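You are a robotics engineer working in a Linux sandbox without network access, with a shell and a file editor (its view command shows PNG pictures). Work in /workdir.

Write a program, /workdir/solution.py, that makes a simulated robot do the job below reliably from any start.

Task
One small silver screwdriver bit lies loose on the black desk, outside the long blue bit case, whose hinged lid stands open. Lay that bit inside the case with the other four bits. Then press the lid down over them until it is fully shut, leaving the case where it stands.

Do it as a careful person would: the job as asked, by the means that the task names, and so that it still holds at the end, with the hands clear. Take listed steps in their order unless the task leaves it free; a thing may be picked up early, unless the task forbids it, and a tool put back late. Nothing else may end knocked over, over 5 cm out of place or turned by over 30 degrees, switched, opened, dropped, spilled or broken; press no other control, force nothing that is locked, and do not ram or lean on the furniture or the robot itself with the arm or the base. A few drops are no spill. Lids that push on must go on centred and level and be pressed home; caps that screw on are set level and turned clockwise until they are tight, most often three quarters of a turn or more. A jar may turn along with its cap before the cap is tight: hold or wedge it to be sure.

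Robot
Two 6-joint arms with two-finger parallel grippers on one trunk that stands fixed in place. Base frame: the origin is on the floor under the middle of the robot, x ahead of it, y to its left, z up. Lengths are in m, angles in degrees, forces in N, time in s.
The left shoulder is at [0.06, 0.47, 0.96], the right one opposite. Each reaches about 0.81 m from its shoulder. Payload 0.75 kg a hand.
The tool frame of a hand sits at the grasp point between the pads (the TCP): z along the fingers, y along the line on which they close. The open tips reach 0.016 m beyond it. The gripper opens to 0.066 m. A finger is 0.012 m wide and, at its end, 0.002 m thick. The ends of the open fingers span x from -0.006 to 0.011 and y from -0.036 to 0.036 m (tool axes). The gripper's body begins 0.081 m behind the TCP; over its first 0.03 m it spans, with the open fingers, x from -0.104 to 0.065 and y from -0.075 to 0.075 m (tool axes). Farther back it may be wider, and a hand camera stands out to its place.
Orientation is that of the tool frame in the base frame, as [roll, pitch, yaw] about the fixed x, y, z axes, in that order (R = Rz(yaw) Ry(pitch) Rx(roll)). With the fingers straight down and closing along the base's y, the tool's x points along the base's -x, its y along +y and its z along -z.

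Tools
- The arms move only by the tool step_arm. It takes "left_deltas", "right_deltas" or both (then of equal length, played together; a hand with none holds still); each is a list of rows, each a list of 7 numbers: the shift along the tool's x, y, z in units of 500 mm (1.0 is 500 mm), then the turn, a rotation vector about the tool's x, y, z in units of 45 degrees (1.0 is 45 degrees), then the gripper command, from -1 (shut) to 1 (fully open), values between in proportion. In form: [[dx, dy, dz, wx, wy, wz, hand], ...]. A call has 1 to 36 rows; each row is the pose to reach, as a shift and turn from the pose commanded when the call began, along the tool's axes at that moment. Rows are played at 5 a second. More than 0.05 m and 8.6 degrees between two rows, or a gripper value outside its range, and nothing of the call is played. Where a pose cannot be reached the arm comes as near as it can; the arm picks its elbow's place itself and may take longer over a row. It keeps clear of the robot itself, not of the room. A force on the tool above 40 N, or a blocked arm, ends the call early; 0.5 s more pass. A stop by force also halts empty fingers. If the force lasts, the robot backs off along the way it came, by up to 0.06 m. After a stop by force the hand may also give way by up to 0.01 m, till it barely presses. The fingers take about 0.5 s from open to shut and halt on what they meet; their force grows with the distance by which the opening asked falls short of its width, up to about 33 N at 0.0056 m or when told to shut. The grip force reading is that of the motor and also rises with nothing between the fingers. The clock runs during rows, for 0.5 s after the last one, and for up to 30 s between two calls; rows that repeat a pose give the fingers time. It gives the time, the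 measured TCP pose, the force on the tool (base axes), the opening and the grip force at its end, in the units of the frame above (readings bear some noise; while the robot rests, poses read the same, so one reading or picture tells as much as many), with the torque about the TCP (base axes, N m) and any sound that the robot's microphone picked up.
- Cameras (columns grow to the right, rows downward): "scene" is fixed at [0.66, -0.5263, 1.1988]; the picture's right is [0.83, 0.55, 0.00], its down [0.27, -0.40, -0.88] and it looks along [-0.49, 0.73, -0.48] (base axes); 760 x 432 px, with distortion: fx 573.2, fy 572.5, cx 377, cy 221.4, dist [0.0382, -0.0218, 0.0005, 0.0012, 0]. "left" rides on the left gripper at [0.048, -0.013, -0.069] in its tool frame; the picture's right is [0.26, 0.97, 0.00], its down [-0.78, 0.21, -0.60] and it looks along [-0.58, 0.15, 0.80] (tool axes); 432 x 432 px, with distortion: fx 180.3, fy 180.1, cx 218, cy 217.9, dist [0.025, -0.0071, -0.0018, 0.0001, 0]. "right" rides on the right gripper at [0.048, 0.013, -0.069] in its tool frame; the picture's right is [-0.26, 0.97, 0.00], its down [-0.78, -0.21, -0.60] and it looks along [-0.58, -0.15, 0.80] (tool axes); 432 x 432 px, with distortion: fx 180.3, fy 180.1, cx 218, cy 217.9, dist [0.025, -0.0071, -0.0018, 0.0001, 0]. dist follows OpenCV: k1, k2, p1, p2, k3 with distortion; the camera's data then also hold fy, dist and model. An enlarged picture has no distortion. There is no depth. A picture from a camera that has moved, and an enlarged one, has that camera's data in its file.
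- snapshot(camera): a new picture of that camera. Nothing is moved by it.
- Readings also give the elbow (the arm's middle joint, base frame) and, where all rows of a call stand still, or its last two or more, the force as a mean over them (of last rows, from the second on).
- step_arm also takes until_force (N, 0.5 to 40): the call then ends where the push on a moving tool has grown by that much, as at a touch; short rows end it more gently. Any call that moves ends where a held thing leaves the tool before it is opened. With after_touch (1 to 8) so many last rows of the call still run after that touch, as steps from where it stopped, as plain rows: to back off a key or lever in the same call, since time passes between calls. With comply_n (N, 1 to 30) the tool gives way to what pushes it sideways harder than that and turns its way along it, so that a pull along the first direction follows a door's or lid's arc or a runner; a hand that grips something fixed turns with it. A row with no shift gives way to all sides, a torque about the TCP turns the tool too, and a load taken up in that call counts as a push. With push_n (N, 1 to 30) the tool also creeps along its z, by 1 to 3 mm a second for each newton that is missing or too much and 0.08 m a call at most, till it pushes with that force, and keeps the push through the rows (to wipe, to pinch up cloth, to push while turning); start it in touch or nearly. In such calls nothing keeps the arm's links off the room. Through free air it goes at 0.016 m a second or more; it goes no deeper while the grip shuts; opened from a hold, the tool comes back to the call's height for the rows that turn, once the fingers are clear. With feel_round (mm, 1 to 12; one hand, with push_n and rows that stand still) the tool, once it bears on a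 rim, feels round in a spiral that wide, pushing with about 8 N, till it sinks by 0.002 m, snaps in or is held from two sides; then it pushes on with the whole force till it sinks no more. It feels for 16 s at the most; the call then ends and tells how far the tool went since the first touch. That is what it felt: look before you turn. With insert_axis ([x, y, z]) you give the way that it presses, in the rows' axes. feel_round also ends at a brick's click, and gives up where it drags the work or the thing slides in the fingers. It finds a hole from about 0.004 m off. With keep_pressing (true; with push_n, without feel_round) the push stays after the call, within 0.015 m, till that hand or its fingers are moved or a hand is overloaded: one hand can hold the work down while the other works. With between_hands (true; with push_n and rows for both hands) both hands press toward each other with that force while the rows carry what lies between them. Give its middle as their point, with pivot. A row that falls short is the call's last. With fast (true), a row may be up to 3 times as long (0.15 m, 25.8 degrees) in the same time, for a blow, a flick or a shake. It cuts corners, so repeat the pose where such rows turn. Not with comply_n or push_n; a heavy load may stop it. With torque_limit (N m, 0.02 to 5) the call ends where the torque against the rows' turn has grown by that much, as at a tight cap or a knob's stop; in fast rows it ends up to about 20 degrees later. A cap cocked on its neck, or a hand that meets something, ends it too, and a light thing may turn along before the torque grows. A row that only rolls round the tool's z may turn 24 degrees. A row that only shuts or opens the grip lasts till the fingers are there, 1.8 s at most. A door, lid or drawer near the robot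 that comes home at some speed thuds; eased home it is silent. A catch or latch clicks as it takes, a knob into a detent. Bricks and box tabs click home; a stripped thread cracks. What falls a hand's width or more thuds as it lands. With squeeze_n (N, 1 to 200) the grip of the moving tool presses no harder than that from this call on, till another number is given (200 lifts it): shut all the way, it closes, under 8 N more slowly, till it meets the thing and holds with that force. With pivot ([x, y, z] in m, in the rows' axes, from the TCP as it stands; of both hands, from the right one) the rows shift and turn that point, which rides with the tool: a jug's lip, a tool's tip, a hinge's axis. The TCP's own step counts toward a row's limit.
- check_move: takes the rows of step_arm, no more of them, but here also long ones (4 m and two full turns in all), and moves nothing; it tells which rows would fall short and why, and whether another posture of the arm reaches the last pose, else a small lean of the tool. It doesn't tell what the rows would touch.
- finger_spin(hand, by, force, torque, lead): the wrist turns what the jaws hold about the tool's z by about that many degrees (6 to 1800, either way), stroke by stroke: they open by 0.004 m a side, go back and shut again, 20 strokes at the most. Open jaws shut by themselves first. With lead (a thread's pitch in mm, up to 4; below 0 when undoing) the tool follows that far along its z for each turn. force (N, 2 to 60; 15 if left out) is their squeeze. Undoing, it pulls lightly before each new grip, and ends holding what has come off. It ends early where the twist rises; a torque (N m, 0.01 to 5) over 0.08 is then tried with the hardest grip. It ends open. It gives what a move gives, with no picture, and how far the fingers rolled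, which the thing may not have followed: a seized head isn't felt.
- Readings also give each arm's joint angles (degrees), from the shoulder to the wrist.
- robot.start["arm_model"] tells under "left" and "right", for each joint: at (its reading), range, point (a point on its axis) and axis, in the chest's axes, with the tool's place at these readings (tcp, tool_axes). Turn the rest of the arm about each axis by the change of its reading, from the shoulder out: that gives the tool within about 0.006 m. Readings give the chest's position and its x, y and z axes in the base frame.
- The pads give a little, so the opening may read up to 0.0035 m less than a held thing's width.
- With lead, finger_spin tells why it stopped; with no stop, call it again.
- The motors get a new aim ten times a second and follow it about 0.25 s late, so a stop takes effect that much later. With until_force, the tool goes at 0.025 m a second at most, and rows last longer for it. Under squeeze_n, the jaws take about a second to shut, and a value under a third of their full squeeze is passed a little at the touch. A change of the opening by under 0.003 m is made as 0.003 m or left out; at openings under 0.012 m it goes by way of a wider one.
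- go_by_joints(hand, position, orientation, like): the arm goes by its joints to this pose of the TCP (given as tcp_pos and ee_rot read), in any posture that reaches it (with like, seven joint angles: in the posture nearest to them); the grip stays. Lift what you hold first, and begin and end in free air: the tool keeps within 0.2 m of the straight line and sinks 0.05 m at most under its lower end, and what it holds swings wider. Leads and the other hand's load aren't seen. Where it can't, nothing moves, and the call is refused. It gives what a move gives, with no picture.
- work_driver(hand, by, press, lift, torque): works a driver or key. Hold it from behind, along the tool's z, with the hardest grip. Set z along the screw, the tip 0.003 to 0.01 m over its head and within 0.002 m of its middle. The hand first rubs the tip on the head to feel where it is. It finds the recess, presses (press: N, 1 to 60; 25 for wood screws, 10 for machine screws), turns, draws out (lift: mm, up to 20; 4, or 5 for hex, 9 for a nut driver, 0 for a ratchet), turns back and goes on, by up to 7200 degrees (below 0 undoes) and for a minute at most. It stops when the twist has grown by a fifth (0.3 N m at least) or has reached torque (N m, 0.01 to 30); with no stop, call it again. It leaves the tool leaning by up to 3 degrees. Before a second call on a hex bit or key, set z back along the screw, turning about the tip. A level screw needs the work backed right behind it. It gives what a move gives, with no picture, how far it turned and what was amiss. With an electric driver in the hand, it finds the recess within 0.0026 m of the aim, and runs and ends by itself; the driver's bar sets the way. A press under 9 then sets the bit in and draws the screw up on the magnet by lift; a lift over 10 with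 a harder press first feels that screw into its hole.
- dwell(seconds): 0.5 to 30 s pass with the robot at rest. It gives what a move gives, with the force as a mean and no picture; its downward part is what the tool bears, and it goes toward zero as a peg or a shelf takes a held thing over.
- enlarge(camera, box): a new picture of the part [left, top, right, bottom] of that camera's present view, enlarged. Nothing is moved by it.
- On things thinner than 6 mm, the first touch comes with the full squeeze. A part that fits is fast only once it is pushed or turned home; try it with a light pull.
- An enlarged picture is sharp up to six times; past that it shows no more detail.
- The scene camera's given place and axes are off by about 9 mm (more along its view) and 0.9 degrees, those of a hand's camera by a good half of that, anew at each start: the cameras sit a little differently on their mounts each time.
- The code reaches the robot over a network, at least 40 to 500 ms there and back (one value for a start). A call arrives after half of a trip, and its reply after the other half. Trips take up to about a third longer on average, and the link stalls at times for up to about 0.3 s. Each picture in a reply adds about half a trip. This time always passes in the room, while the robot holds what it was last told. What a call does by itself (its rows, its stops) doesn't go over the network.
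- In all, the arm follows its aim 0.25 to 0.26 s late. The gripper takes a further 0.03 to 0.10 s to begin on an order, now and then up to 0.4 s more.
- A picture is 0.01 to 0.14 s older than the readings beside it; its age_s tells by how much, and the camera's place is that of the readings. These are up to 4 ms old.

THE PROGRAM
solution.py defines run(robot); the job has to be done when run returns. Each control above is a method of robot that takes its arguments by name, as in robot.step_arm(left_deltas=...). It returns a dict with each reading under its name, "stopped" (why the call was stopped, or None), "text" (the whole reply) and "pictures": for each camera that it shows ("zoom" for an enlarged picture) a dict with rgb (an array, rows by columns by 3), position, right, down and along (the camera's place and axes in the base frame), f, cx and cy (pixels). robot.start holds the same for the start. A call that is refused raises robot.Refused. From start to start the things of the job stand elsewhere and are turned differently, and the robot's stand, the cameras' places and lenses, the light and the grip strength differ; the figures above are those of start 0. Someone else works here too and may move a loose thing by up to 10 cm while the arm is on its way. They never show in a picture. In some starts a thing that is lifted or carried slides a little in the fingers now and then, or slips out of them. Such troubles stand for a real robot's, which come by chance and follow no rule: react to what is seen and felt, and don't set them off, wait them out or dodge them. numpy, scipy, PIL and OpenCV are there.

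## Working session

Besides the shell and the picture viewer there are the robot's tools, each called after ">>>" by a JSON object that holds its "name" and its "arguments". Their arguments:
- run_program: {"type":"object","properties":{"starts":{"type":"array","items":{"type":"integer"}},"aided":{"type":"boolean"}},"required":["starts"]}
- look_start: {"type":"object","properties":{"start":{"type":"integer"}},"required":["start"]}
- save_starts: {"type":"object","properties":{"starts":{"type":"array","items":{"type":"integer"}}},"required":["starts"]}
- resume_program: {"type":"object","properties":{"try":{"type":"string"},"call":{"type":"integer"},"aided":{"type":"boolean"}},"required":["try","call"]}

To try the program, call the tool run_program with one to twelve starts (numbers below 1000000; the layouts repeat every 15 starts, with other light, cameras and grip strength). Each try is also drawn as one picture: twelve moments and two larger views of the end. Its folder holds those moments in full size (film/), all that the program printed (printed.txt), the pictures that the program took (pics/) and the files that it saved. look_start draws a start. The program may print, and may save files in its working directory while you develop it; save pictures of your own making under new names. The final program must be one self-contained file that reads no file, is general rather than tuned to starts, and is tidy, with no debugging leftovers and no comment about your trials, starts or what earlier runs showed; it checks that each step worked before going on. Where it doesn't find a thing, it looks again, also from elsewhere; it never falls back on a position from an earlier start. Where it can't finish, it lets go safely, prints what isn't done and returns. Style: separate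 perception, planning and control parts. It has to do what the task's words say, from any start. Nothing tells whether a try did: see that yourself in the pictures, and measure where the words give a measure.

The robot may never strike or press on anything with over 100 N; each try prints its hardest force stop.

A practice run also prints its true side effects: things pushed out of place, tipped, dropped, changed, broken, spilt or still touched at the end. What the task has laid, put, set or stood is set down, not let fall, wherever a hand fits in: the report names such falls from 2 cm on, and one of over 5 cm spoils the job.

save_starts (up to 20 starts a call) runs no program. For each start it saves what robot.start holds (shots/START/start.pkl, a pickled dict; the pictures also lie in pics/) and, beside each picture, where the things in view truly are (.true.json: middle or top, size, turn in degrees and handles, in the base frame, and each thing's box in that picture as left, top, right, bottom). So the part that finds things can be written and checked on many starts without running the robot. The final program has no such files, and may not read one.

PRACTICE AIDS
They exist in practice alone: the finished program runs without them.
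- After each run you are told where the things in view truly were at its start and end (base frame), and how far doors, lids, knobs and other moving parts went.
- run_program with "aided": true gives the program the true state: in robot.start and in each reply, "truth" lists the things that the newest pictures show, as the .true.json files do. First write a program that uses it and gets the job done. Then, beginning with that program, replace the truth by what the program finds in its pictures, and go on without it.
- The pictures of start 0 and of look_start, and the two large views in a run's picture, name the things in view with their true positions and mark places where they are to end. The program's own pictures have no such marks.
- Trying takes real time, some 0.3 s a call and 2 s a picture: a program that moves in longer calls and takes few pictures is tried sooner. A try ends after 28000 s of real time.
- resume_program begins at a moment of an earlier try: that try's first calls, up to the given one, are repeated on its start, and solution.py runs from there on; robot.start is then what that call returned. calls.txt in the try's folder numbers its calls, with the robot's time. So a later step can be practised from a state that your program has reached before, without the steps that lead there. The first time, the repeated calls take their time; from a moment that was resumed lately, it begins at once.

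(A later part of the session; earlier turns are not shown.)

```bash
cd /workdir && wc -l src/*.py && cat mk.sh && cat src/p0_head.py src/p1_see.py
```

```text
  250 src/p0_head.py
  352 src/p1_see.py
  137 src/p2_bit.py
  188 src/p3_plan.py
  211 src/p4_arm.py
  326 src/p5_job.py
 1464 total
cd /workdir; cat src/p*.py dev/rec.py > solution.py; python3 -c "import solution"
"""Lay the loose screwdriver bit into the blue bit case and press the lid shut.

The file has four parts: geometry, perception, planning and control.  Lengths are in
metres and angles in radians.  The case, whose shape is known, also serves as the target
on which each arm's joint readings and hand camera are calibrated while it works.
"""
import itertools
from dataclasses import dataclass, replace

import cv2
import numpy as np
from scipy import ndimage
from scipy.spatial.transform import Rotation

# ======================================================================================
# Geometry
# ======================================================================================

UP = np.array([0.0, 0.0, 1.0])
FLAT = np.array([1.0, 1.0, 0.0])
DEG = np.pi / 180

DESK_HEIGHT = 0.74                      # first guess; pictures and touch refine it
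DESK_MIDDLE = np.array([0.43, -0.07, 0.0])  # of the stretch of desk that the arms can work on
DESK_HALF = (0.23, 0.31)
TRAY = np.array([0.051, 0.190, 0.0115])  # outside: across, along, up
LID = np.array([0.052, 0.192, 0.0043])
HINGE = np.array([-0.0245, 0.0, 0.011])
OPEN_LID = 95 * DEG                     # first guess
WALL = 0.003                            # thickness of the tray's walls and floor

OTHER_BITS = 4
SHANK = 0.0170                          # length of a bit's hexagonal part
POINT = 0.0085                          # length of its tapered part
BIT_HEIGHT = 0.0063

TIP = np.array([0.0025, 0.0, 0.016])    # middle of the fingers' ends, in the tool frame
FULL_GAP = 0.066

CORNERS = np.array(list(itertools.product((0.0, 1.0), repeat=3)))


def rot(vector):
    return Rotation.from_rotvec(vector).as_matrix()


def rotvec(matrix):
    return Rotation.from_matrix(matrix).as_rotvec()


def unit(vector):
    return vector / np.linalg.norm(vector, axis=-1, keepdims=True)


def heading(yaw):
    return np.stack([np.cos(yaw), np.sin(yaw), np.zeros_like(yaw)], -1)


def bearing(vector):
    return np.arctan2(vector[..., 1], vector[..., 0])


def wrap(angle):
    return (angle + np.pi) % (2 * np.pi) - np.pi


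def attitude(yaw, lean):
    """Tool axes for fingers down and the tool's x towards yaw, then leant over.

    lean is a level vector towards where the wrist goes, as long as the angle.
    """
    x = heading(yaw)
    down = np.broadcast_to(-UP, x.shape)
    return rot(np.cross(UP, lean)) @ np.stack([x, np.cross(down, x), down], -1)


def yaw_and_lean(axes):
    """The inverse of attitude."""
    turn = np.cross(UP, -axes[:, 2])
    sine = np.linalg.norm(turn)
    turn = turn * np.arcsin(min(sine, 1.0)) / max(sine, 1e-9)
    return bearing(rot(-turn) @ axes[:, 0]), np.cross(turn, UP)


def combinations(*choices):
    return [values.ravel() for values in np.meshgrid(*choices, indexing="ij")]


def finger_points(gap, levels):
    """Points on the four edges of each wedge-shaped finger: (finger, level, 4, 3)."""
    return np.array([[[TIP + [across * (0.0055 + 0.35 * up), side * (gap / 2 + thick), -up]
                       for across in (-1, 1) for thick in (0, 0.002 + 0.49 * up)]
                      for up in levels] for side in (-1, 1)])


@dataclass(frozen=True)
class Pose:
    """One pose of a hand, or many: the fingertips' place, and yaw and lean as in attitude."""
    tip: np.ndarray
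    yaw: np.ndarray
    lean: np.ndarray

    @classmethod
    def tilted(cls, tip, yaw, pitch, roll):
        """Poses that lean along the tool's x by pitch and across it by roll."""
        lean = pitch[:, None] * heading(yaw) + roll[:, None] * heading(yaw + np.pi / 2)
        return cls(tip + 0 * lean, yaw, lean)

    @classmethod
    def joined(cls, parts):
        return cls(np.vstack([part.tip for part in parts]), np.hstack([part.yaw for part in parts]),
                   np.vstack([part.lean for part in parts]))

    def __getitem__(self, index):
        return Pose(self.tip[index], self.yaw[index], self.lean[index])

    @property
    def axes(self):
        return attitude(self.yaw, self.lean)

    @property
    def pitch(self):
        return (self.lean * heading(self.yaw)).sum(-1)

    def moved(self, shift):
        return replace(self, tip=self.tip + shift)

    def at_height(self, z):
        return replace(self, tip=self.tip * FLAT + UP * z)

    def carry(self, points):
        """Where these points of the tool frame lie in each pose."""
        return self.tip[..., None, :] + (points - TIP) @ np.swapaxes(self.axes, -1, -2)


@dataclass(frozen=True)
class Case:
    """Own frame: x from the hinge to the front, y along the case, z up from the desk."""
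    centre: np.ndarray
    yaw: float
    lid: float

    @property
    def axes(self):
        return rot(UP * self.yaw)

    @property
    def desk(self):
        return self.centre[2]

    def world(self, points):
        return np.asarray(points) @ self.axes.T + self.centre

    def local(self, points):
        return (points - self.centre) @ self.axes

    @property
    def lid_axes(self):
        return self.axes @ rot([0, -self.lid, 0])

    def blocks(self):
        """Tray and lid, each as (first corner, axes, size)."""
        return [(self.world(-TRAY * FLAT / 2), self.axes, TRAY),
                (self.world(HINGE - [0, LID[1] / 2, 0]), self.lid_axes, LID)]

    def corners(self):
        return np.array([start + CORNERS * size @ axes.T for start, axes, size in self.blocks()])

    def distances(self, points):
        """From the points to the tray and to the lid; negative inside."""
        beyond = np.array([abs((points - start) @ axes - size / 2) - size / 2
                           for start, axes, size in self.blocks()])
        return np.linalg.norm(np.maximum(beyond, 0), axis=-1) + np.minimum(beyond.max(-1), 0)


@dataclass(frozen=True)
class Bit:
    """centre is the middle of the shank; yaw runs from there to the point.

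    sure tells, from 0 to 1, how clearly the point was told from the butt.
    """
    centre: np.ndarray
    yaw: float
    sure: float = 0.0

    def agrees(self, other):
        """Whether two sightings may well be of the same bit at rest."""
        return (np.linalg.norm((self.centre - other.centre) * FLAT) < 0.014
                and abs(np.cos(self.yaw - other.yaw)) > 0.85)


class Kinematics:
    """One arm's chain of joints, from the robot's own model of it."""

    def __init__(self, start, side):
        model = start["arm_model"][side]
        chest, turn = np.array(start["chest position"]), np.array(start["chest axes"]).T
        self.joints = [i for i, axis in enumerate(model["axis"]) if np.any(axis)]
        self.home = DEG * np.array(model["at"])[self.joints]
        self.limits = DEG * np.array(model["range"])[self.joints]
        self.points = np.array(model["point"])[self.joints] @ turn.T + chest
        self.axes = unit(np.array(model["axis"])[self.joints] @ turn.T)
        self.tcp = turn @ model["tcp"] + chest
        self.tool = rot(rotvec(turn @ np.array(model["tool_axes"]).T))
        self.shoulder = self.points[1]

    def forward(self, angles):
        """TCP, tool axes and Jacobian."""
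        turn, shift, axes, points = np.eye(3), np.zeros(3), [], []
        steps = rot(self.axes * (angles - self.home)[:, None])
        for axis, point, step in zip(self.axes, self.points, steps):
            axes.append(turn @ axis)
            points.append(turn @ point + shift)
            shift = shift + turn @ (point - step @ point)
            turn = turn @ step
        tcp = turn @ self.tcp + shift
        jacobian = np.vstack([np.cross(axes, tcp - np.array(points)).T, np.transpose(axes)])
        return tcp, turn @ self.tool, jacobian

    def inverse(self, tcp, axes, near):
        angles = near.copy()
        for _ in range(40):
            at, turned, jacobian = self.forward(angles)
            miss = np.r_[tcp - at, rotvec(axes @ turned.T)]
            if np.abs(miss).max() < 1e-5:
                break
            step = jacobian.T @ np.linalg.solve(jacobian @ jacobian.T + 1e-5 * np.eye(6), miss)
            angles += step * min(1.0, 0.3 / np.abs(step).max())
        return angles

    def spare_reach(self, poses):
        """Angle by which the upper arm could still sink in these poses; negative: too far."""
        elbow, wrist = self.points[2], self.points[4]
        upper, fore = np.linalg.norm(elbow - self.shoulder), np.linalg.norm(wrist - elbow)
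        hand = np.linalg.norm(self.tcp - wrist)
        span = poses.carry(-hand * UP[None])[..., 0, :] - self.shoulder
        far = np.linalg.norm(span, axis=-1)
        cosine = (upper ** 2 + far ** 2 - fore ** 2) / (2 * upper * far)
        bend = np.arccos(np.minimum(cosine, 1.0)) - np.maximum(cosine - 1, 0)
        lowest = np.arcsin((elbow - self.shoulder)[2] / upper) - (self.limits[1, 1] - self.home[1])
        return bend + np.minimum(np.arcsin(span[..., 2] / far), 0) - lowest

    def homeward(self, tip):
        return bearing(self.shoulder - tip)

    def twist(self, poses):
        """About the angle of the last joint: none where the tool's x faces the shoulder."""
        return wrap(poses.yaw - self.homeward(poses.tip))


# ======================================================================================
# Perception
# ======================================================================================

class Picture:
    """An image with its lens, and the camera's pose as far as it is known."""

    def __init__(self, data):
        self.focal = np.array([data["f"], data.get("fy", data["f"])])
        self.middle = np.array([data["cx"], data["cy"]])
        self.dist = np.array(data.get("dist", np.zeros(5)), float)
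        self.eye = np.array(data["position"], float)
        self.axes = rot(rotvec(np.column_stack([data["right"], data["down"], data["along"]])))
        rgb = np.asarray(data["rgb"], np.float32)
        self.size = np.array(rgb.shape[1::-1])
        rgb = rgb / self._colour_cast(rgb)
        self.grey = rgb.mean(2)
        self.blue = cv2.GaussianBlur(rgb[..., 2] - rgb[..., :2].mean(2), (0, 0), 0.7)
        self.is_blue = self.blue > np.maximum(8, 0.14 * self.grey)
        self.hidden = np.zeros(self.grey.shape, bool)
        self.angles = None

    @staticmethod
    def _colour_cast(rgb):
        """The tint of what is dark and nearly grey: the desk and the gripper."""
        colours = cv2.GaussianBlur(rgb, (0, 0), 1.5)[::4, ::4].reshape(-1, 3)
        level = colours.mean(1)
        plain = (level > 15) & (level < 110) & (np.ptp(colours, axis=1) < 0.35 * level)
        if plain.sum() < 50:
            return np.ones(3, np.float32)
        return np.median(colours[plain] / level[plain, None], axis=0)

    def project(self, points, pose=None):
        eye, axes = pose or (self.eye, self.axes)
        seen = (points - eye) @ axes
        depth = np.maximum(seen[..., 2], 1e-3)
        x, y = np.clip(seen[..., 0] / depth, -9, 9), np.clip(seen[..., 1] / depth, -9, 9)
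        k1, k2, p1, p2, k3 = self.dist
        r2 = np.minimum(x * x + y * y, 3.0)
        gain = 1 + r2 * (k1 + r2 * (k2 + r2 * k3))
        return self.middle + self.focal * np.stack(
            [x * gain + 2 * p1 * x * y + p2 * (r2 + 2 * x * x),
             y * gain + 2 * p2 * x * y + p1 * (r2 + 2 * y * y)], -1)

    def on_level(self, pixel, height):
        """Where the ray through a pixel comes down to this height, or None."""
        lens = np.array([[self.focal[0], 0, self.middle[0]],
                         [0, self.focal[1], self.middle[1]], [0, 0, 1]])
        flat = cv2.undistortPoints(np.array(pixel, float).reshape(1, 1, 2), lens, self.dist)
        ray = self.axes @ np.r_[flat.ravel(), 1]
        return self.eye + ray * (height - self.eye[2]) / ray[2] if ray[2] < -0.05 else None

    @staticmethod
    def sample(image, pixels, outside=0.0):
        return ndimage.map_coordinates(image.astype(np.float32), [pixels[..., 1], pixels[..., 0]],
                                       order=1, cval=outside)

    def cover(self, bodies, pose=None):
        """Mask of the convex bodies with these corner points."""
        mask = np.zeros(self.grey.shape, np.uint8)
        for body in bodies:
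            pixels = np.round(self.project(body.reshape(-1, 3), pose) * 4).astype(np.int32)
            cv2.fillConvexPoly(mask, cv2.convexHull(pixels), 1, shift=2)
        return mask > 0

    def grown(self, mask, angle):
        distance = cv2.distanceTransform((~mask).astype(np.uint8), cv2.DIST_L2, 3)
        return distance <= angle * self.focal[0]

    def hide_fingers(self, tcp, axes, gap):
        """Mask the two fingers, and the lower part of the view that their bases take up."""
        bases = TIP + [0.008, -0.15, -0.056] + CORNERS * [-0.3, 0.3, 0]
        bodies = [*finger_points(gap, np.linspace(0, 0.06, 7)), bases]
        self.hidden = self.grown(self.cover([body @ axes.T + tcp for body in bodies]), 0.06)


def blue_spots(picture, desk):
    """Places on the desk where something blue of about the case's size shows, best first."""
    mask = cv2.morphologyEx((picture.is_blue & ~picture.hidden).astype(np.uint8),
                            cv2.MORPH_OPEN, np.ones((3, 3), np.uint8))
    _, _, stats, centres = cv2.connectedComponentsWithStats(mask)
    spots = []
    for pixels, centre in zip(stats[1:, cv2.CC_STAT_AREA], centres[1:]):
        spot = picture.on_level(centre, desk + 0.02)
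        if spot is None or not (0.2 < spot[0] < 0.8 and abs(spot[1]) < 0.45):
            continue
        area = pixels * (((spot - picture.eye) @ picture.axes[:, 2]) / picture.focal[0]) ** 2
        if 0.0008 < area < 0.04:
            spots.append((area, spot * FLAT + UP * desk))
    return [spot for _, spot in sorted(spots, key=lambda item: -item[0])]


@dataclass(frozen=True)
class Fit:
    """A Tracker's estimate, how well it suits the pictures, and how much of the case they show."""
    state: np.ndarray
    cov: np.ndarray
    merit: float
    share: float


class Tracker:
    """Estimates the case's pose together with one arm's errors, picture by picture.

    The state holds the joints' offsets, the turn and shift of the camera on its mount,
    and the case.  Each picture updates it through the case's outline, as in an iterated
    Kalman filter.
    """
    JOINTS, TURN, SHIFT, CENTRE, YAW, LID = slice(0, 6), slice(6, 9), slice(9, 12), slice(12, 15), 15, 16
    COUNT = 17
    MOVABLE = [12, 13, 15, 16]
    LOOSE = np.array([0.05, 0.05, 30 * DEG, 8 * DEG])
    PLAY = 0.08 * DEG

    def __init__(self, kinematics, tcp, axes, picture):
        self.kinematics = kinematics
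        self.mount_shift, self.mount_axes = (picture.eye - tcp) @ axes, axes.T @ picture.axes
        self.known = False
        self.state = np.zeros(self.COUNT)
        self.state[self.CENTRE], self.state[self.LID] = UP * DESK_HEIGHT, OPEN_LID
        self.cov = np.diag(np.r_[DEG * np.array([1, 1.3, 1.5, 2.5, 2.5, 3, 0.4, 0.4, 0.4]),
                                 [0.003] * 3, 0.05, 0.05, 0.01, 1, 1] ** 2)

    @property
    def offsets(self):
        return self.state[self.JOINTS]

    @property
    def case(self):
        return self._case(self.state)

    def _case(self, state):
        return Case(state[self.CENTRE].copy(), state[self.YAW], state[self.LID])

    def _camera(self, picture, state):
        angles = picture.angles + state[self.JOINTS]
        if len(state) > self.COUNT:
            angles = angles + state[self.COUNT:]
        tcp, axes, _ = self.kinematics.forward(angles)
        return (tcp + axes @ (self.mount_shift + state[self.SHIFT]),
                axes @ rot(state[self.TURN]) @ self.mount_axes)

    def adopt(self, picture, near, gap):
        """Note the joint readings behind a new picture of this hand, and mask the fingers."""
        axes = picture.axes @ self.mount_axes.T
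        tcp = picture.eye - axes @ self.mount_shift
        picture.angles = self.kinematics.inverse(tcp, axes, near)
        picture.hide_fingers(tcp, axes, gap)
        self.place(picture)

    def place(self, picture):
        """Give the picture the best camera pose that is known by now."""
        picture.eye, picture.axes = self._camera(picture, self.state)

    def _released(self, case):
        """State and covariance with the case at a new guess, tied to nothing seen before."""
        state, cov = self.state.copy(), self.cov.copy()
        state[self.MOVABLE] = *case.centre[:2], case.yaw, case.lid
        cov[self.MOVABLE, :] = cov[:, self.MOVABLE] = 0
        cov[self.MOVABLE, self.MOVABLE] = self.LOOSE ** 2
        return state, cov

    def lose(self, guess):
        """The case has to be found anew, probably near this place."""
        self.known, self.state[self.CENTRE][:2] = False, guess[:2]

    def expect(self, lid):
        """The hand has worked on the case: it may have shifted, and the lid stands anew."""
        self.state[self.LID] = lid
        self.cov[self.LID, :] = self.cov[:, self.LID] = 0
        self.cov[self.MOVABLE, self.MOVABLE] += np.array([0.003, 0.003, 2 * DEG, 8 * DEG]) ** 2

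    def follow(self, picture):
        """Update from a picture that shows the case about where it is expected."""
        fit = self._fit(picture, self.state, self.cov)
        if fit:
            self.state, self.cov = fit.state, fit.cov
        return fit is not None

    def misses(self, picture):
        """Whether the case is absent from where the picture ought to show it."""
        self.place(picture)
        expected = picture.cover(self.case.corners()) & ~picture.hidden
        ahead = unit(self.case.corners() - picture.eye) @ picture.axes[:, 2]
        return ahead.min() > 0.2 and expected.sum() > 1500 and picture.is_blue[expected].mean() < 0.6

    def search(self, pictures):
        """Find the case anew, as the guess that suits all the pictures best."""
        best = Fit(self.state, self.cov, 0.0, 0.0)
        lids = [self.case.lid] if self.known else [self.case.lid, OPEN_LID, 0.0, OPEN_LID / 2]
        for lid, first in itertools.product(dict.fromkeys(lids), range(len(pictures))):
            fits = [self._fit_all(pictures[first:] + pictures[:first], guess)
                    for guess in self._guesses(pictures[first], lid)]
            best = max([best] + fits, key=lambda fit: fit.merit)
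            if best.merit > 0.88:
                break
        if best.merit < 0.7 or best.share < 0.6:
            return False
        self.state, self.cov, self.known = best.state, best.cov, True
        return True

    def touch(self, angles, point, height):
        """Update from a contact: this point of the tool lay that high above the desk."""
        tcp, axes, jacobian = self.kinematics.forward(angles + self.offsets)
        lever = axes @ point
        slope = np.zeros(self.COUNT)
        slope[self.JOINTS] = jacobian[2] + np.cross(jacobian[3:].T, lever)[:, 2]
        slope[self.CENTRE] = -UP
        miss = self.case.desk + height - (tcp + lever)[2]
        gain = self.cov @ slope / (slope @ self.cov @ slope + 0.001 ** 2)
        self.state = self.state + gain * miss
        self.cov = self.cov - np.outer(gain, slope @ self.cov)

    @staticmethod
    def _best_shift(picture, mask, span):
        """The shift, of at most span pixels, that lays the mask best on what is blue."""
        vote = np.where(picture.hidden, 0, 2 * picture.is_blue - 1).astype(np.float32)
        left, top, width, height = cv2.boundingRect(mask.astype(np.uint8))
        if not width:
            return np.zeros(2), -np.inf
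        area = np.pad(vote, span)[top:top + height + 2 * span, left:left + width + 2 * span]
        score = cv2.matchTemplate(area, mask[top:top + height, left:left + width].astype(np.float32),
                                  cv2.TM_CCORR)
        _, best, _, at = cv2.minMaxLoc(score)
        return np.array(at, float) - span, best

    def _guesses(self, picture, lid):
        """For each blue spot, the best rough pose with the lid on either side."""
        def match(case):
            shift, score = self._best_shift(picture, picture.cover(case.corners()), 50)
            centre = picture.on_level(picture.project(case.centre) + shift, case.desk)
            return (score, replace(case, centre=centre)) if centre is not None else (-np.inf, case)

        self.place(picture)
        guesses = []
        for spot in blue_spots(picture, self.case.desk)[:2]:
            tried = [match(match(Case(spot, yaw, lid))[1]) for yaw in DEG * np.arange(0, 360, 8)]
            tried = [case for _, case in sorted(tried, key=lambda item: -item[0])]
            guesses += [tried[0], next(case for case in tried if np.cos(case.yaw - tried[0].yaw) < -0.7)]
        return [case for case in guesses if not self.known or np.cos(case.yaw - self.case.yaw) > 0]

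    def _fit_all(self, pictures, guess):
        """The guess after all the pictures; one that it doesn't suit has no merit."""
        (state, cov), merit, share = self._released(guess), 0.0, 0.0
        for picture in pictures:
            fit = self._fit(picture, state, cov)
            if fit:
                state, cov, merit, share = fit.state, fit.cov, merit + fit.merit, max(share, fit.share)
        return Fit(state, cov, merit / len(pictures), share)

    def _outline(self, picture, state):
        """Points on the case's outline: block, place in it, pixel and outward normal."""
        pose, case = self._camera(picture, state), self._case(state)
        rows = []
        for block, (start, axes, size) in enumerate(case.blocks()):
            eye = (pose[0] - start) @ axes
            for along, ends in itertools.product(range(3), itertools.product((0, 1), repeat=2)):
                others = [axis for axis in range(3) if axis != along]
                faces = [eye[axis] > size[axis] if end else eye[axis] < 0
                         for axis, end in zip(others, ends)]
                if faces[0] == faces[1]:
                    continue
                count = max(1, int(size[along] / 0.004))
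                places = np.zeros((count, 3))
                places[:, along], places[:, others] = (np.arange(count) + 0.5) / count, ends
                points = start + places * size @ axes.T
                pixels = picture.project(points, pose)
                ahead = picture.project(points + 1e-4 * axes[:, along], pose) - pixels + 1e-9
                normals = unit(ahead[:, ::-1] * [1, -1])
                inner = picture.project(start + axes @ size / 2, pose)
                normals *= np.sign(((pixels - inner) * normals).sum(1))[:, None]
                rows.append(np.column_stack([np.full(count, block), places, pixels, normals]))
        rows = np.vstack(rows)
        covered = picture.cover(case.corners(), pose)
        rows = rows[picture.sample(covered, rows[:, 4:6] + 2.5 * rows[:, 6:]) < 0.1]
        return rows[:, 0].astype(int), rows[:, 1:4], rows[:, 4:6], rows[:, 6:]

    @staticmethod
    def _edges(picture, pixels, normals, span):
        """Along each normal: where the blue ends, whether it does, and whether that is in view."""
        steps = np.arange(-span - 2, span + 2.1, 0.5)
        line = pixels[:, None] + steps[:, None] * normals[:, None]
        blue, grey = picture.sample(picture.blue, line), 0.35 * picture.sample(picture.grey, line)
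        hidden = picture.sample(picture.hidden, line, 1.0) > 0
        blue_drop, grey_drop = blue[:, :-8] - blue[:, 8:], grey[:, :-8] - grey[:, 8:]
        strength = (blue_drop + np.minimum(abs(grey_drop), 1.5 * np.maximum(blue_drop, 0))
                    - np.maximum(blue[:, 8:] - 4, 0))
        strength[hidden[:, :-8] | hidden[:, 8:]] = 0
        best = strength.argmax(1)[:, None]
        profile = sum(layer * np.take_along_axis(drop, best, 1)
                      for layer, drop in ((blue, blue_drop), (grey, grey_drop)))
        window = best + np.arange(7)
        slope = np.take_along_axis(profile[:, :-2] - profile[:, 2:], window, 1)
        weight = np.maximum(slope - 0.4 * slope.max(1, keepdims=True), 0) + 1e-9
        in_view = ~hidden[:, 2 * span:2 * span + 9].any(1)
        return (weight * steps[window + 1]).sum(1) / weight.sum(1), (strength.max(1) > 6) & in_view, in_view

    def _fit(self, picture, prior, cov):
        """The estimate that lays the outline on the picture's edges, or None if none does."""
        prior = np.r_[prior, np.zeros(6)]
        full = np.diag(np.full(len(prior), self.PLAY ** 2))
        full[:self.COUNT, :self.COUNT] = cov
        stiffness = np.linalg.inv(full)

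        def pixels_at(state, block, places):
            points = np.array([start + places * size @ axes.T
                               for start, axes, size in self._case(state).blocks()])
            return picture.project(points[block, np.arange(len(block))], self._camera(picture, state))

        def linearised(state, block, places):
            pixels = pixels_at(state, block, places)
            return pixels, np.stack([(pixels_at(state + nudge, block, places) - pixels) / 1e-5
                                     for nudge in 1e-5 * np.eye(len(state))], -1)

        def solve(state, slopes, misses, weights):
            info = stiffness + slopes.T * weights @ slopes
            pull = slopes.T @ (weights * misses) + stiffness @ (prior - state)
            return state + np.linalg.solve(info, pull), info

        _, slopes = linearised(prior, np.zeros(1, int), np.full((1, 3), 0.5))
        slopes = slopes[0]
        doubt = np.sqrt(np.trace(slopes @ full @ slopes.T))
        mask = picture.cover(self._case(prior).corners(), self._camera(picture, prior))
        shift, _ = self._best_shift(picture, mask, int(min(3 * doubt, 40)) + 1)
        state, info = solve(prior, slopes, shift, np.full(2, 1 / 3.0 ** 2))
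        for span in (12, 9, 6, 4, 3, 2, 2):
            block, places, pixels, normals = self._outline(picture, state)
            misses, found, in_view = self._edges(picture, pixels, normals, span)
            if found.sum() < 25:
                return None
            _, slopes = linearised(state, block[found], places[found])
            slopes = np.einsum("nk,nkj->nj", normals[found], slopes)
            misses, scale = misses[found], 0.3 * span
            left, begun = misses, state
            for _ in range(4):
                weights = 1 / (1 + (left / scale) ** 2) / (0.5 + scale) ** 2
                state, info = solve(begun, slopes, misses, weights)
                left = misses - slopes @ (state - begun)
        snug = np.exp(-0.5 * (left / 0.9) ** 2).sum() / in_view.sum()
        fit = Fit(state[:self.COUNT], np.linalg.inv(info)[:self.COUNT, :self.COUNT],
                  snug * self._overlap(picture, state), in_view.mean())
        surprise = (state - prior) @ stiffness @ (state - prior)
        return fit if fit.merit > 0.6 and fit.share > 0.2 and surprise < 45 else None

    def _overlap(self, picture, state):
        """The share of the blue patch under the model that the model accounts for."""
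        mask = picture.cover(self._case(state).corners(), self._camera(picture, state))
        labels, _ = ndimage.label(picture.is_blue & ~picture.hidden)
        patch = np.isin(labels, np.unique(labels[mask])) & (labels > 0)
        return (patch & picture.grown(mask, 0.015)).sum() / max(patch.sum(), 1)
```

```bash
cd /workdir && cat src/p2_bit.py src/p3_plan.py
```

```text
def level_grid(centre, half, cell, yaw=0.0):
    """A rectangle of points on a level plane; its columns run along yaw."""
    x, y = (np.arange(-round(size / cell), round(size / cell) + 1) * cell for size in half)
    return centre + x[None, :, None] * heading(yaw) + y[:, None, None] * heading(yaw + np.pi / 2)


def desk_view(picture, case, grid):
    """Log brightness above the bare desk's at the points of a grid.

    It is 0 behind the case, and NaN where the picture has no good view of the points.
    """
    pixels = picture.project(grid)
    rays = unit(grid - picture.eye)
    seen = ((picture.sample(picture.hidden, pixels, 1.0) == 0) & (rays[..., 2] < -0.5)
            & (rays @ picture.axes[:, 2] > 0.3))
    covered = picture.sample(picture.grown(picture.cover(case.corners()), 0.008), pixels) > 0
    cell = np.linalg.norm(grid[0, 1] - grid[0, 0])
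    blur = max(0.4, 0.4 * cell * picture.focal[0] / (picture.eye[2] - case.desk))
    level = np.log(picture.sample(cv2.GaussianBlur(picture.grey, (0, 0), blur), pixels) + 8)
    if (seen & ~covered).any():
        level -= np.percentile(level[seen & ~covered], 30)
    return np.where(seen, level * ~covered, np.nan).astype(np.float32)


class DeskMap:
    """Where the pictures show anything else than the bare, dark desk."""
    CELL = 0.004

    def __init__(self, pictures, case):
        grid = level_grid(DESK_MIDDLE + UP * case.desk, DESK_HALF, self.CELL)
        darkest = np.fmin.reduce([desk_view(picture, case, grid) for picture in pictures])
        self.origin = grid[0, 0, :2]
        self.taken = cv2.blur(np.where(np.isnan(darkest), 0.2, darkest > 0.5), (7, 7))

    def clutter(self, points):
        """From 0 over the bare desk to 1 over other things or beyond its edge."""
        return Picture.sample(self.taken, (points[..., :2] - self.origin) / self.CELL, 1.0)


def tray_contents(picture, case):
    """For each thing in the tray its cells, in the case's frame; None without a full view."""
    inside = TRAY[:2] / 2 - WALL - 0.0015
    grid = level_grid(case.centre + UP * (WALL + 0.004), inside, 0.001, case.yaw)
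    pixels = picture.project(grid)
    if picture.sample(picture.hidden | picture.cover(case.corners()[1:]), pixels, 1.0).mean() > 0.06:
        return None
    floor, rim = (picture.cover([case.world((2 * CORNERS - 1) * [*inside, 0] + UP * height)])
                  for height in (WALL, TRAY[2]))
    grey = picture.sample(cv2.GaussianBlur(picture.grey, (0, 0), 0.7), pixels) + 8
    oddness = 0
    for layer, scale in ((np.log(grey), 0.45), (picture.sample(picture.blue, pixels) / grey, 0.3)):
        oddness = oddness + abs(layer - ndimage.median_filter(layer, (41, 1), mode="mirror")) / scale
    odd = (oddness > 1) & (picture.sample(floor & rim, pixels) == 1)
    labels, count = ndimage.label(ndimage.binary_dilation(odd, iterations=2))
    things = [case.local(grid[odd & (labels == label)]) for label in range(1, count + 1)]
    return [cells for cells in things if len(cells) >= 25 and np.ptp(cells[:, 0]) < 0.032]


class BitFinder:
    """Finds a loose bit by its top facet: an even bar, brighter than all that lies around it."""
    REACH = 0.025
    # Rectangles in the bit's frame, in millimetres: from, to along it and from, to across it.
    FACET = [(-7.6, 7.6, -1.4, 1.4)]
    AROUND = ([(start, start + 9, side, side + 3) for start in (-9, 0, 9) for side in (-7.5, 4.5)]
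              + [(-12.3, -9.8, -1.7, 1.7), (20, 23, -1.7, 1.7)])

    @classmethod
    def candidates(cls, picture, case):
        """(contrast, bit) for all that looks like a loose bit in the picture, roughly placed."""
        yaws = DEG * np.arange(0, 360, 15)
        centres, contrast, _ = cls._match(picture, case, DESK_MIDDLE, DESK_HALF, 0.00125, yaws)
        best = contrast.max(0)
        peaks = np.argwhere((best == ndimage.maximum_filter(best, 17)) & (best > 0.22))
        return [(best[row, column], Bit(centres[row, column], yaws[contrast[:, row, column].argmax()]))
                for row, column in peaks if cls._on_bare_desk(picture, case, centres[row, column])]

    @classmethod
    def measure(cls, picture, case, near, radius):
        """The bit that lies within the radius, exactly placed, or None."""
        yaws = DEG * np.arange(0, 360, 5)
        centres, contrast, uneven = cls._match(picture, case, near, (radius + cls.REACH,) * 2, 0.0005, yaws)
        likely = contrast > max(0.33, 0.4 * contrast.max())
        if not likely.any():
            return None
        score = np.where(likely, contrast - 4 * uneven, -np.inf)
        index, row, column = np.unravel_index(score.argmax(), score.shape)
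        centre, yaw = centres[row, column], yaws[index]
        if not cls._on_bare_desk(picture, case, centre):
            return None
        ahead, behind = (cls._point_shows(picture, centre, yaw + turn) for turn in (0, np.pi))
        return Bit(centre, yaw + np.pi * (behind > ahead), min(1.0, abs(ahead - behind) / 0.2))

    @classmethod
    def _match(cls, picture, case, middle, half, cell, yaws):
        """The places tried, and for each yaw and place the facet's contrast and unevenness."""
        grid = level_grid(middle * FLAT + UP * (case.desk + BIT_HEIGHT), half, cell)
        view = desk_view(picture, case, grid)
        dim, bright = (np.nan_to_num(view, nan=level) for level in (-1.0, 1.0))
        contrast, uneven = [], []
        for yaw in yaws:
            around = cls._means(bright, cell, yaw, cls.AROUND)
            facet, square = (cls._means(image, cell, yaw, cls.FACET)[0] for image in (dim, dim ** 2))
            uneven.append(np.sqrt(np.maximum(square - facet ** 2, 0)))
            contrast.append(facet - uneven[-1] - around.max(0) - np.maximum(around.mean(0) - 0.4, 0))
        margin = round(cls.REACH / cell)
        return grid[margin:-margin, margin:-margin], np.array(contrast), np.array(uneven)

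    @classmethod
    def _means(cls, image, cell, yaw, rectangles):
        """For a bit at each cell, turned by yaw: the image's mean over each rectangle."""
        grid = 1000 * level_grid(0 * UP, (cls.REACH,) * 2, cell, -yaw)
        means = []
        for rectangle in rectangles:
            low, high = np.reshape(rectangle, (2, 2)).T
            inside = np.minimum(grid[..., :2] - low, high - grid[..., :2]) / (1000 * cell)
            kernel = np.clip(inside + 0.5, 0, 1).prod(-1).astype(np.float32)
            means.append(cv2.matchTemplate(image, kernel / kernel.sum(), cv2.TM_CCORR))
        return np.array(means)

    @staticmethod
    def _on_bare_desk(picture, case, centre):
        """Whether the surroundings are smooth and not blue, unlike keys or the case's inside."""
        grid = level_grid(centre, (0.022, 0.022), 0.001)
        rough = np.hypot(*np.gradient(cv2.GaussianBlur(desk_view(picture, case, grid), (0, 0), 1)))
        blueness = picture.sample(picture.blue / (picture.grey + 8), picture.project(grid))
        rough = rough[~np.isnan(rough)]
        return len(rough) > 100 and np.median(rough) < 0.06 and np.median(blueness) < 0.3

    @staticmethod
    def _point_shows(picture, centre, yaw):
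        """How far the place of the point's outer half differs from the desk on both sides."""
        pixels = picture.project(level_grid(centre + 0.0145 * heading(yaw), (0.001, 0.006), 0.0005, yaw))
        grey = picture.sample(picture.grey, pixels) + 8
        return sum(np.minimum(abs(layer[9:-9] - (layer[:3] + layer[-3:]).mean(0) / 2), 0.4).mean()
                   for layer in (np.log(grey), 1.5 * picture.sample(picture.blue, pixels) / grey))


# ======================================================================================
# Planning
# ======================================================================================

SAFE = 0.09         # fingertips this high above the desk clear the open lid
LOW = 0.028         # at this height they carry a bit clear of the tray
RELEASE_GAP = 0.014
HOPELESS = 40       # a plan that costs more than this is not carried out
ROOM = np.array([[0.19, -0.31], [0.75, 0.25]])  # where the hand may be, in x and y
SEARCH_AREA = np.array([[0.3, -0.26], [0.56, 0.14]])  # where the camera may be aimed

BODY = np.vstack([level_grid(np.array(centre), half, 0.012).reshape(-1, 3) for centre, half in (
    ([0.0, 0.0, -0.081], (0.024, 0.072)),       # the bar that the fingers run on
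    ([0.05, 0.0, -0.066], (0.012, 0.024)),      # the cameras on either side of it
    ([-0.08, 0.0, -0.083], (0.024, 0.024)))])


def excess(value, good, bad):
    """A cost that sets in where the value passes good and reaches 1 at bad."""
    return np.maximum((value - good) / (bad - good), 0) ** 2


def free_spots(contents):
    """Three places along the tray's widest gap, and how far each is from the next thing."""
    end = TRAY[1] / 2 - WALL
    taken = np.sort(np.concatenate([[-end, end]] + [cells[:, 1] for cells in contents]))
    widest = np.diff(taken).argmax()
    low, high = taken[widest:widest + 2]
    aside = np.array([-0.009, 0, 0.009])
    return (low + high) / 2 + aside, (high - low) / 2 - abs(aside)


@dataclass(frozen=True)
class Grasp:
    """Pose and gap of the open hand, and the bit that it is to take."""
    pose: Pose
    gap: float
    bit: Bit


class Planner:
    """Chooses one arm's poses by their cost; each plan comes as (cost, plan)."""
    LID_RADIUS = 0.039

    def __init__(self, kinematics, camera):
        self.kinematics, self.camera = kinematics, camera

    def between(self, start, end, shares):
        """Poses on the straight way, turning the way round that the last joint allows."""
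        twist, homeward = self.kinematics.twist, self.kinematics.homeward
        turn = twist(end) - twist(start) + wrap(homeward(end.tip) - homeward(start.tip))
        return Pose(start.tip + np.outer(shares, end.tip - start.tip), start.yaw + shares * turn,
                    start.lean + np.outer(shares, end.lean - start.lean))

    def within_reach(self, pose):
        """The pose, leant towards the shoulder as far as the arm's length calls for."""
        extra = DEG * np.arange(0, 45.0)
        leans = pose.lean + np.outer(extra, heading(self.kinematics.homeward(pose.tip)))
        poses = Pose(pose.tip + 0 * leans, pose.yaw + 0 * extra, leans)
        return poses[np.argmax(np.minimum(self.kinematics.spare_reach(poses), 8 * DEG))]

    def _strain(self, poses, desk):
        """What poses cost the arm itself and in nearness to the furniture."""
        body, twist = poses.carry(BODY), abs(self.kinematics.twist(poses))
        outside = np.maximum(ROOM[0] - body[..., :2], body[..., :2] - ROOM[1]).max((-1, -2))
        return (4 * excess(self.kinematics.spare_reach(poses), 9 * DEG, 5 * DEG)
                + 10 * excess(twist, 135 * DEG, 155 * DEG) + 0.1 * twist ** 2
                + excess(np.linalg.norm(poses.lean, axis=-1), 0, 28 * DEG)
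                + 3 * excess(body[..., 2].min(-1) - desk, 0.06, 0.045)
                + 3 * excess(outside, 0, 0.03))

    @staticmethod
    def _crowding(poses, gap, case, in_tray=False, lifts=(0,)):
        """What poses cost in nearness to the case, at the worst of these heights above them."""
        fingers = poses.carry(finger_points(gap, np.arange(0, 0.064, 0.005)).reshape(-1, 3))
        body, first = poses.carry(BODY), int(in_tray)
        return np.max([4 * excess(case.distances(fingers + UP * lift)[first:].min((0, -1)), 0.008, 0.003)
                       + 4 * excess(case.distances(body + UP * lift).min((0, -1)), 0.02, 0.01)
                       for lift in lifts], 0)

    def view(self, target, distance, yaw, ahead=8 * DEG, lean=0 * UP):
        """A pose, turned about as wished, whose camera sees the target above the fingers."""
        turn, extra = combinations(DEG * np.arange(-60, 61, 10), DEG * np.arange(0, 46, 3))
        leans = lean + np.outer(extra, heading(self.kinematics.homeward(target)))
        sight = self.camera + distance * np.array([-np.sin(ahead), 0, np.cos(ahead)])
        tips = target - attitude(yaw + turn, leans) @ (sight - TIP)
        tips[:, 2] = np.maximum(tips[:, 2], target[2] + SAFE)
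        poses = Pose(tips, yaw + turn, leans)
        cost = self._strain(poses, target[2]) + (turn / (15 * DEG)) ** 2
        return cost.min(), poses[cost.argmin()]

    def pick(self, case, bit, contents, desk_map, viewed=None):
        """The grasp that suits the bit's place, its place to be, and the yaw it was viewed in."""
        plans = []
        pitch, roll = combinations(DEG * np.arange(-35, 36, 5), DEG * np.arange(-20, 21, 5))
        for yaw in (bit.yaw, bit.yaw + np.pi):
            poses = Pose.tilted(bit.centre * FLAT + UP * case.desk, yaw + 0 * pitch, pitch, roll)
            onward, ends = self._places(case, contents, bit, yaw)
            common = (self._strain(poses, case.desk) + excess(abs(roll), 0, 12 * DEG)
                      + (onward + self._change(poses[:, None], ends)).min(1))
            if viewed is not None:
                common += 2 * (np.cos(yaw - viewed) < 0)
            for gap in (0.028, 0.016):
                flanks = poses.carry(finger_points(gap, [0.02, 0.04]).reshape(-1, 3))
                cost = (common + excess(gap, 0.028, 0.02) + 3 * desk_map.clutter(flanks).mean(-1)
                        + self._crowding(poses, gap, case, lifts=(0, 0.02, 0.04)))
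                plans.append((cost.min(), Grasp(poses[cost.argmin()], gap, bit)))
        return min(plans, key=lambda plan: plan[0])

    def place(self, case, contents, grasp):
        """The pose in which the held bit rests on the tray's floor."""
        cost, poses = self._places(case, contents, grasp.bit, grasp.pose.yaw)
        cost = cost + self._change(grasp.pose, poses)
        return cost.min(), poses[cost.argmin()]

    def _change(self, picks, places):
        """What it costs to tip the bit out of level and to turn it."""
        return (excess(abs(places.pitch - picks.pitch), 0, 12 * DEG)
                + 0.15 * abs(self.kinematics.twist(places) - self.kinematics.twist(picks)))

    def _places(self, case, contents, bit, grasp_yaw):
        """Costs and poses for laying down the bit after a grasp with this yaw."""
        spots, room = free_spots(contents)
        spot, forward, turn, pitch, roll = combinations(
            range(3), [0, 0.002, 0.004], DEG * np.arange(0, 360, 30),
            DEG * np.arange(-36, 37, 6), DEG * np.arange(-30, 31, 6))
        middle = case.world(np.column_stack([forward, spots[spot], WALL + 0 * turn]))
        overhang = bit.sure * np.cos(bit.yaw - grasp_yaw) * POINT / 2
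        yaw = case.yaw + turn
        poses = Pose.tilted(middle - overhang * heading(yaw), yaw, pitch, roll)
        fingers = case.local(poses.carry(finger_points(RELEASE_GAP, [0.008]).reshape(-1, 3)))
        half = SHANK / 2 + POINT - abs(overhang)
        width = np.maximum(abs(fingers[..., 0]).max(-1), forward + half * abs(np.cos(turn)))
        cost = (self._strain(poses, case.desk) + 4 * excess(TRAY[0] / 2 - WALL - width, 0.009, 0.004)
                + excess(abs(roll), 0, 25 * DEG) + 1.5 * np.sin(turn) ** 2
                + excess(room[spot], 0.03, 0.02))
        best = np.argsort(cost)[:1500]
        crowding = self._crowding(poses[best], RELEASE_GAP, case, in_tray=True, lifts=(0, 0.02))
        return cost[best] + crowding, poses[best]

    def route(self, case, start, end, desk_map):
        """Poses that take a held bit to above its place: low if possible, else over the lid."""
        start, end = (pose.at_height(case.desk + LOW) for pose in (start, end))
        behind, inside = case.local(start.tip)[0], case.local(end.tip)[0]
        detours = [[]] + [[case.world([x, side * (LID[1] / 2 + wide), LOW]) for x in corners]
                          for side in (-1, 1) for wide in (0.035, 0.05)
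                          for corners in ([inside + 0.005], [max(behind, -0.06), inside + 0.005])]
        routes = [[start.at_height(case.desk + SAFE), end.at_height(case.desk + SAFE)]]
        for tips in detours:
            lengths = np.cumsum(np.linalg.norm(np.diff([start.tip, *tips, end.tip], axis=0), axis=1))
            for shares in (lengths[:-1] / max(lengths[-1], 1e-6), np.ones(len(tips))):
                turned = self.between(start, end, shares)
                routes.append([self.within_reach(replace(turned[i], tip=tip)) for i, tip in enumerate(tips)])
        costs = []
        for poses in routes:
            path = Pose.joined([self.between(a, b, np.linspace(0, 1, 25))
                                for a, b in zip([start] + poses, poses + [end])])
            crowding = self._crowding(path, BIT_HEIGHT, case, in_tray=True)
            costs.append((self._strain(path, case.desk) + crowding).max()
                         + 6 * desk_map.clutter(path.tip).max()
                         + 4 * np.linalg.norm(np.diff(path.tip, axis=0), axis=1).sum()
                         + 6 * excess(path.tip[:, 2].max() - case.desk, LOW, SAFE))
        return min(costs), routes[int(np.argmin(costs))] + [end]

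    def lid_push(self, case):
        """Poses in which the shut fingers take the lid from behind and lead it down."""
        plans, lids = [], np.linspace(max(case.lid, 9 * DEG), 9 * DEG, 9)
        for along, turn in itertools.product((0, -0.035, 0.035), DEG * np.arange(0, 360, 45)):
            poses = [self._on_lid(replace(case, lid=lid), along, case.yaw + turn, spare)
                     for lid, spare in [(lids[0], 0.016)] + [(lid, 0) for lid in lids]]
            cost = (self._strain(Pose.joined(poses), case.desk).max()
                    + excess(abs(along), 0, 0.035) + 1.5 * np.sin(turn) ** 2)
            plans.append((cost, poses))
        return min(plans, key=lambda plan: plan[0])

    def _on_lid(self, case, along, yaw, spare):
        """The pose in which the hand is spare away from the lid's outer face."""
        radial, _, normal = case.lid_axes.T
        contact = case.world(HINGE + [0, along, 0]) + self.LID_RADIUS * radial + LID[2] * normal
        fingers = finger_points(0, np.arange(0, 0.064, 0.002)).reshape(-1, 3)
        pose = Pose(contact, yaw, 0 * UP)
        for _ in range(3):
            points = pose.carry(fingers) - pose.tip
            depth = (points @ normal)[points @ radial < LID[0] - self.LID_RADIUS].min()
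            pose = self.within_reach(Pose(contact + (spare - depth) * normal, yaw, 0 * UP))
        return pose
```

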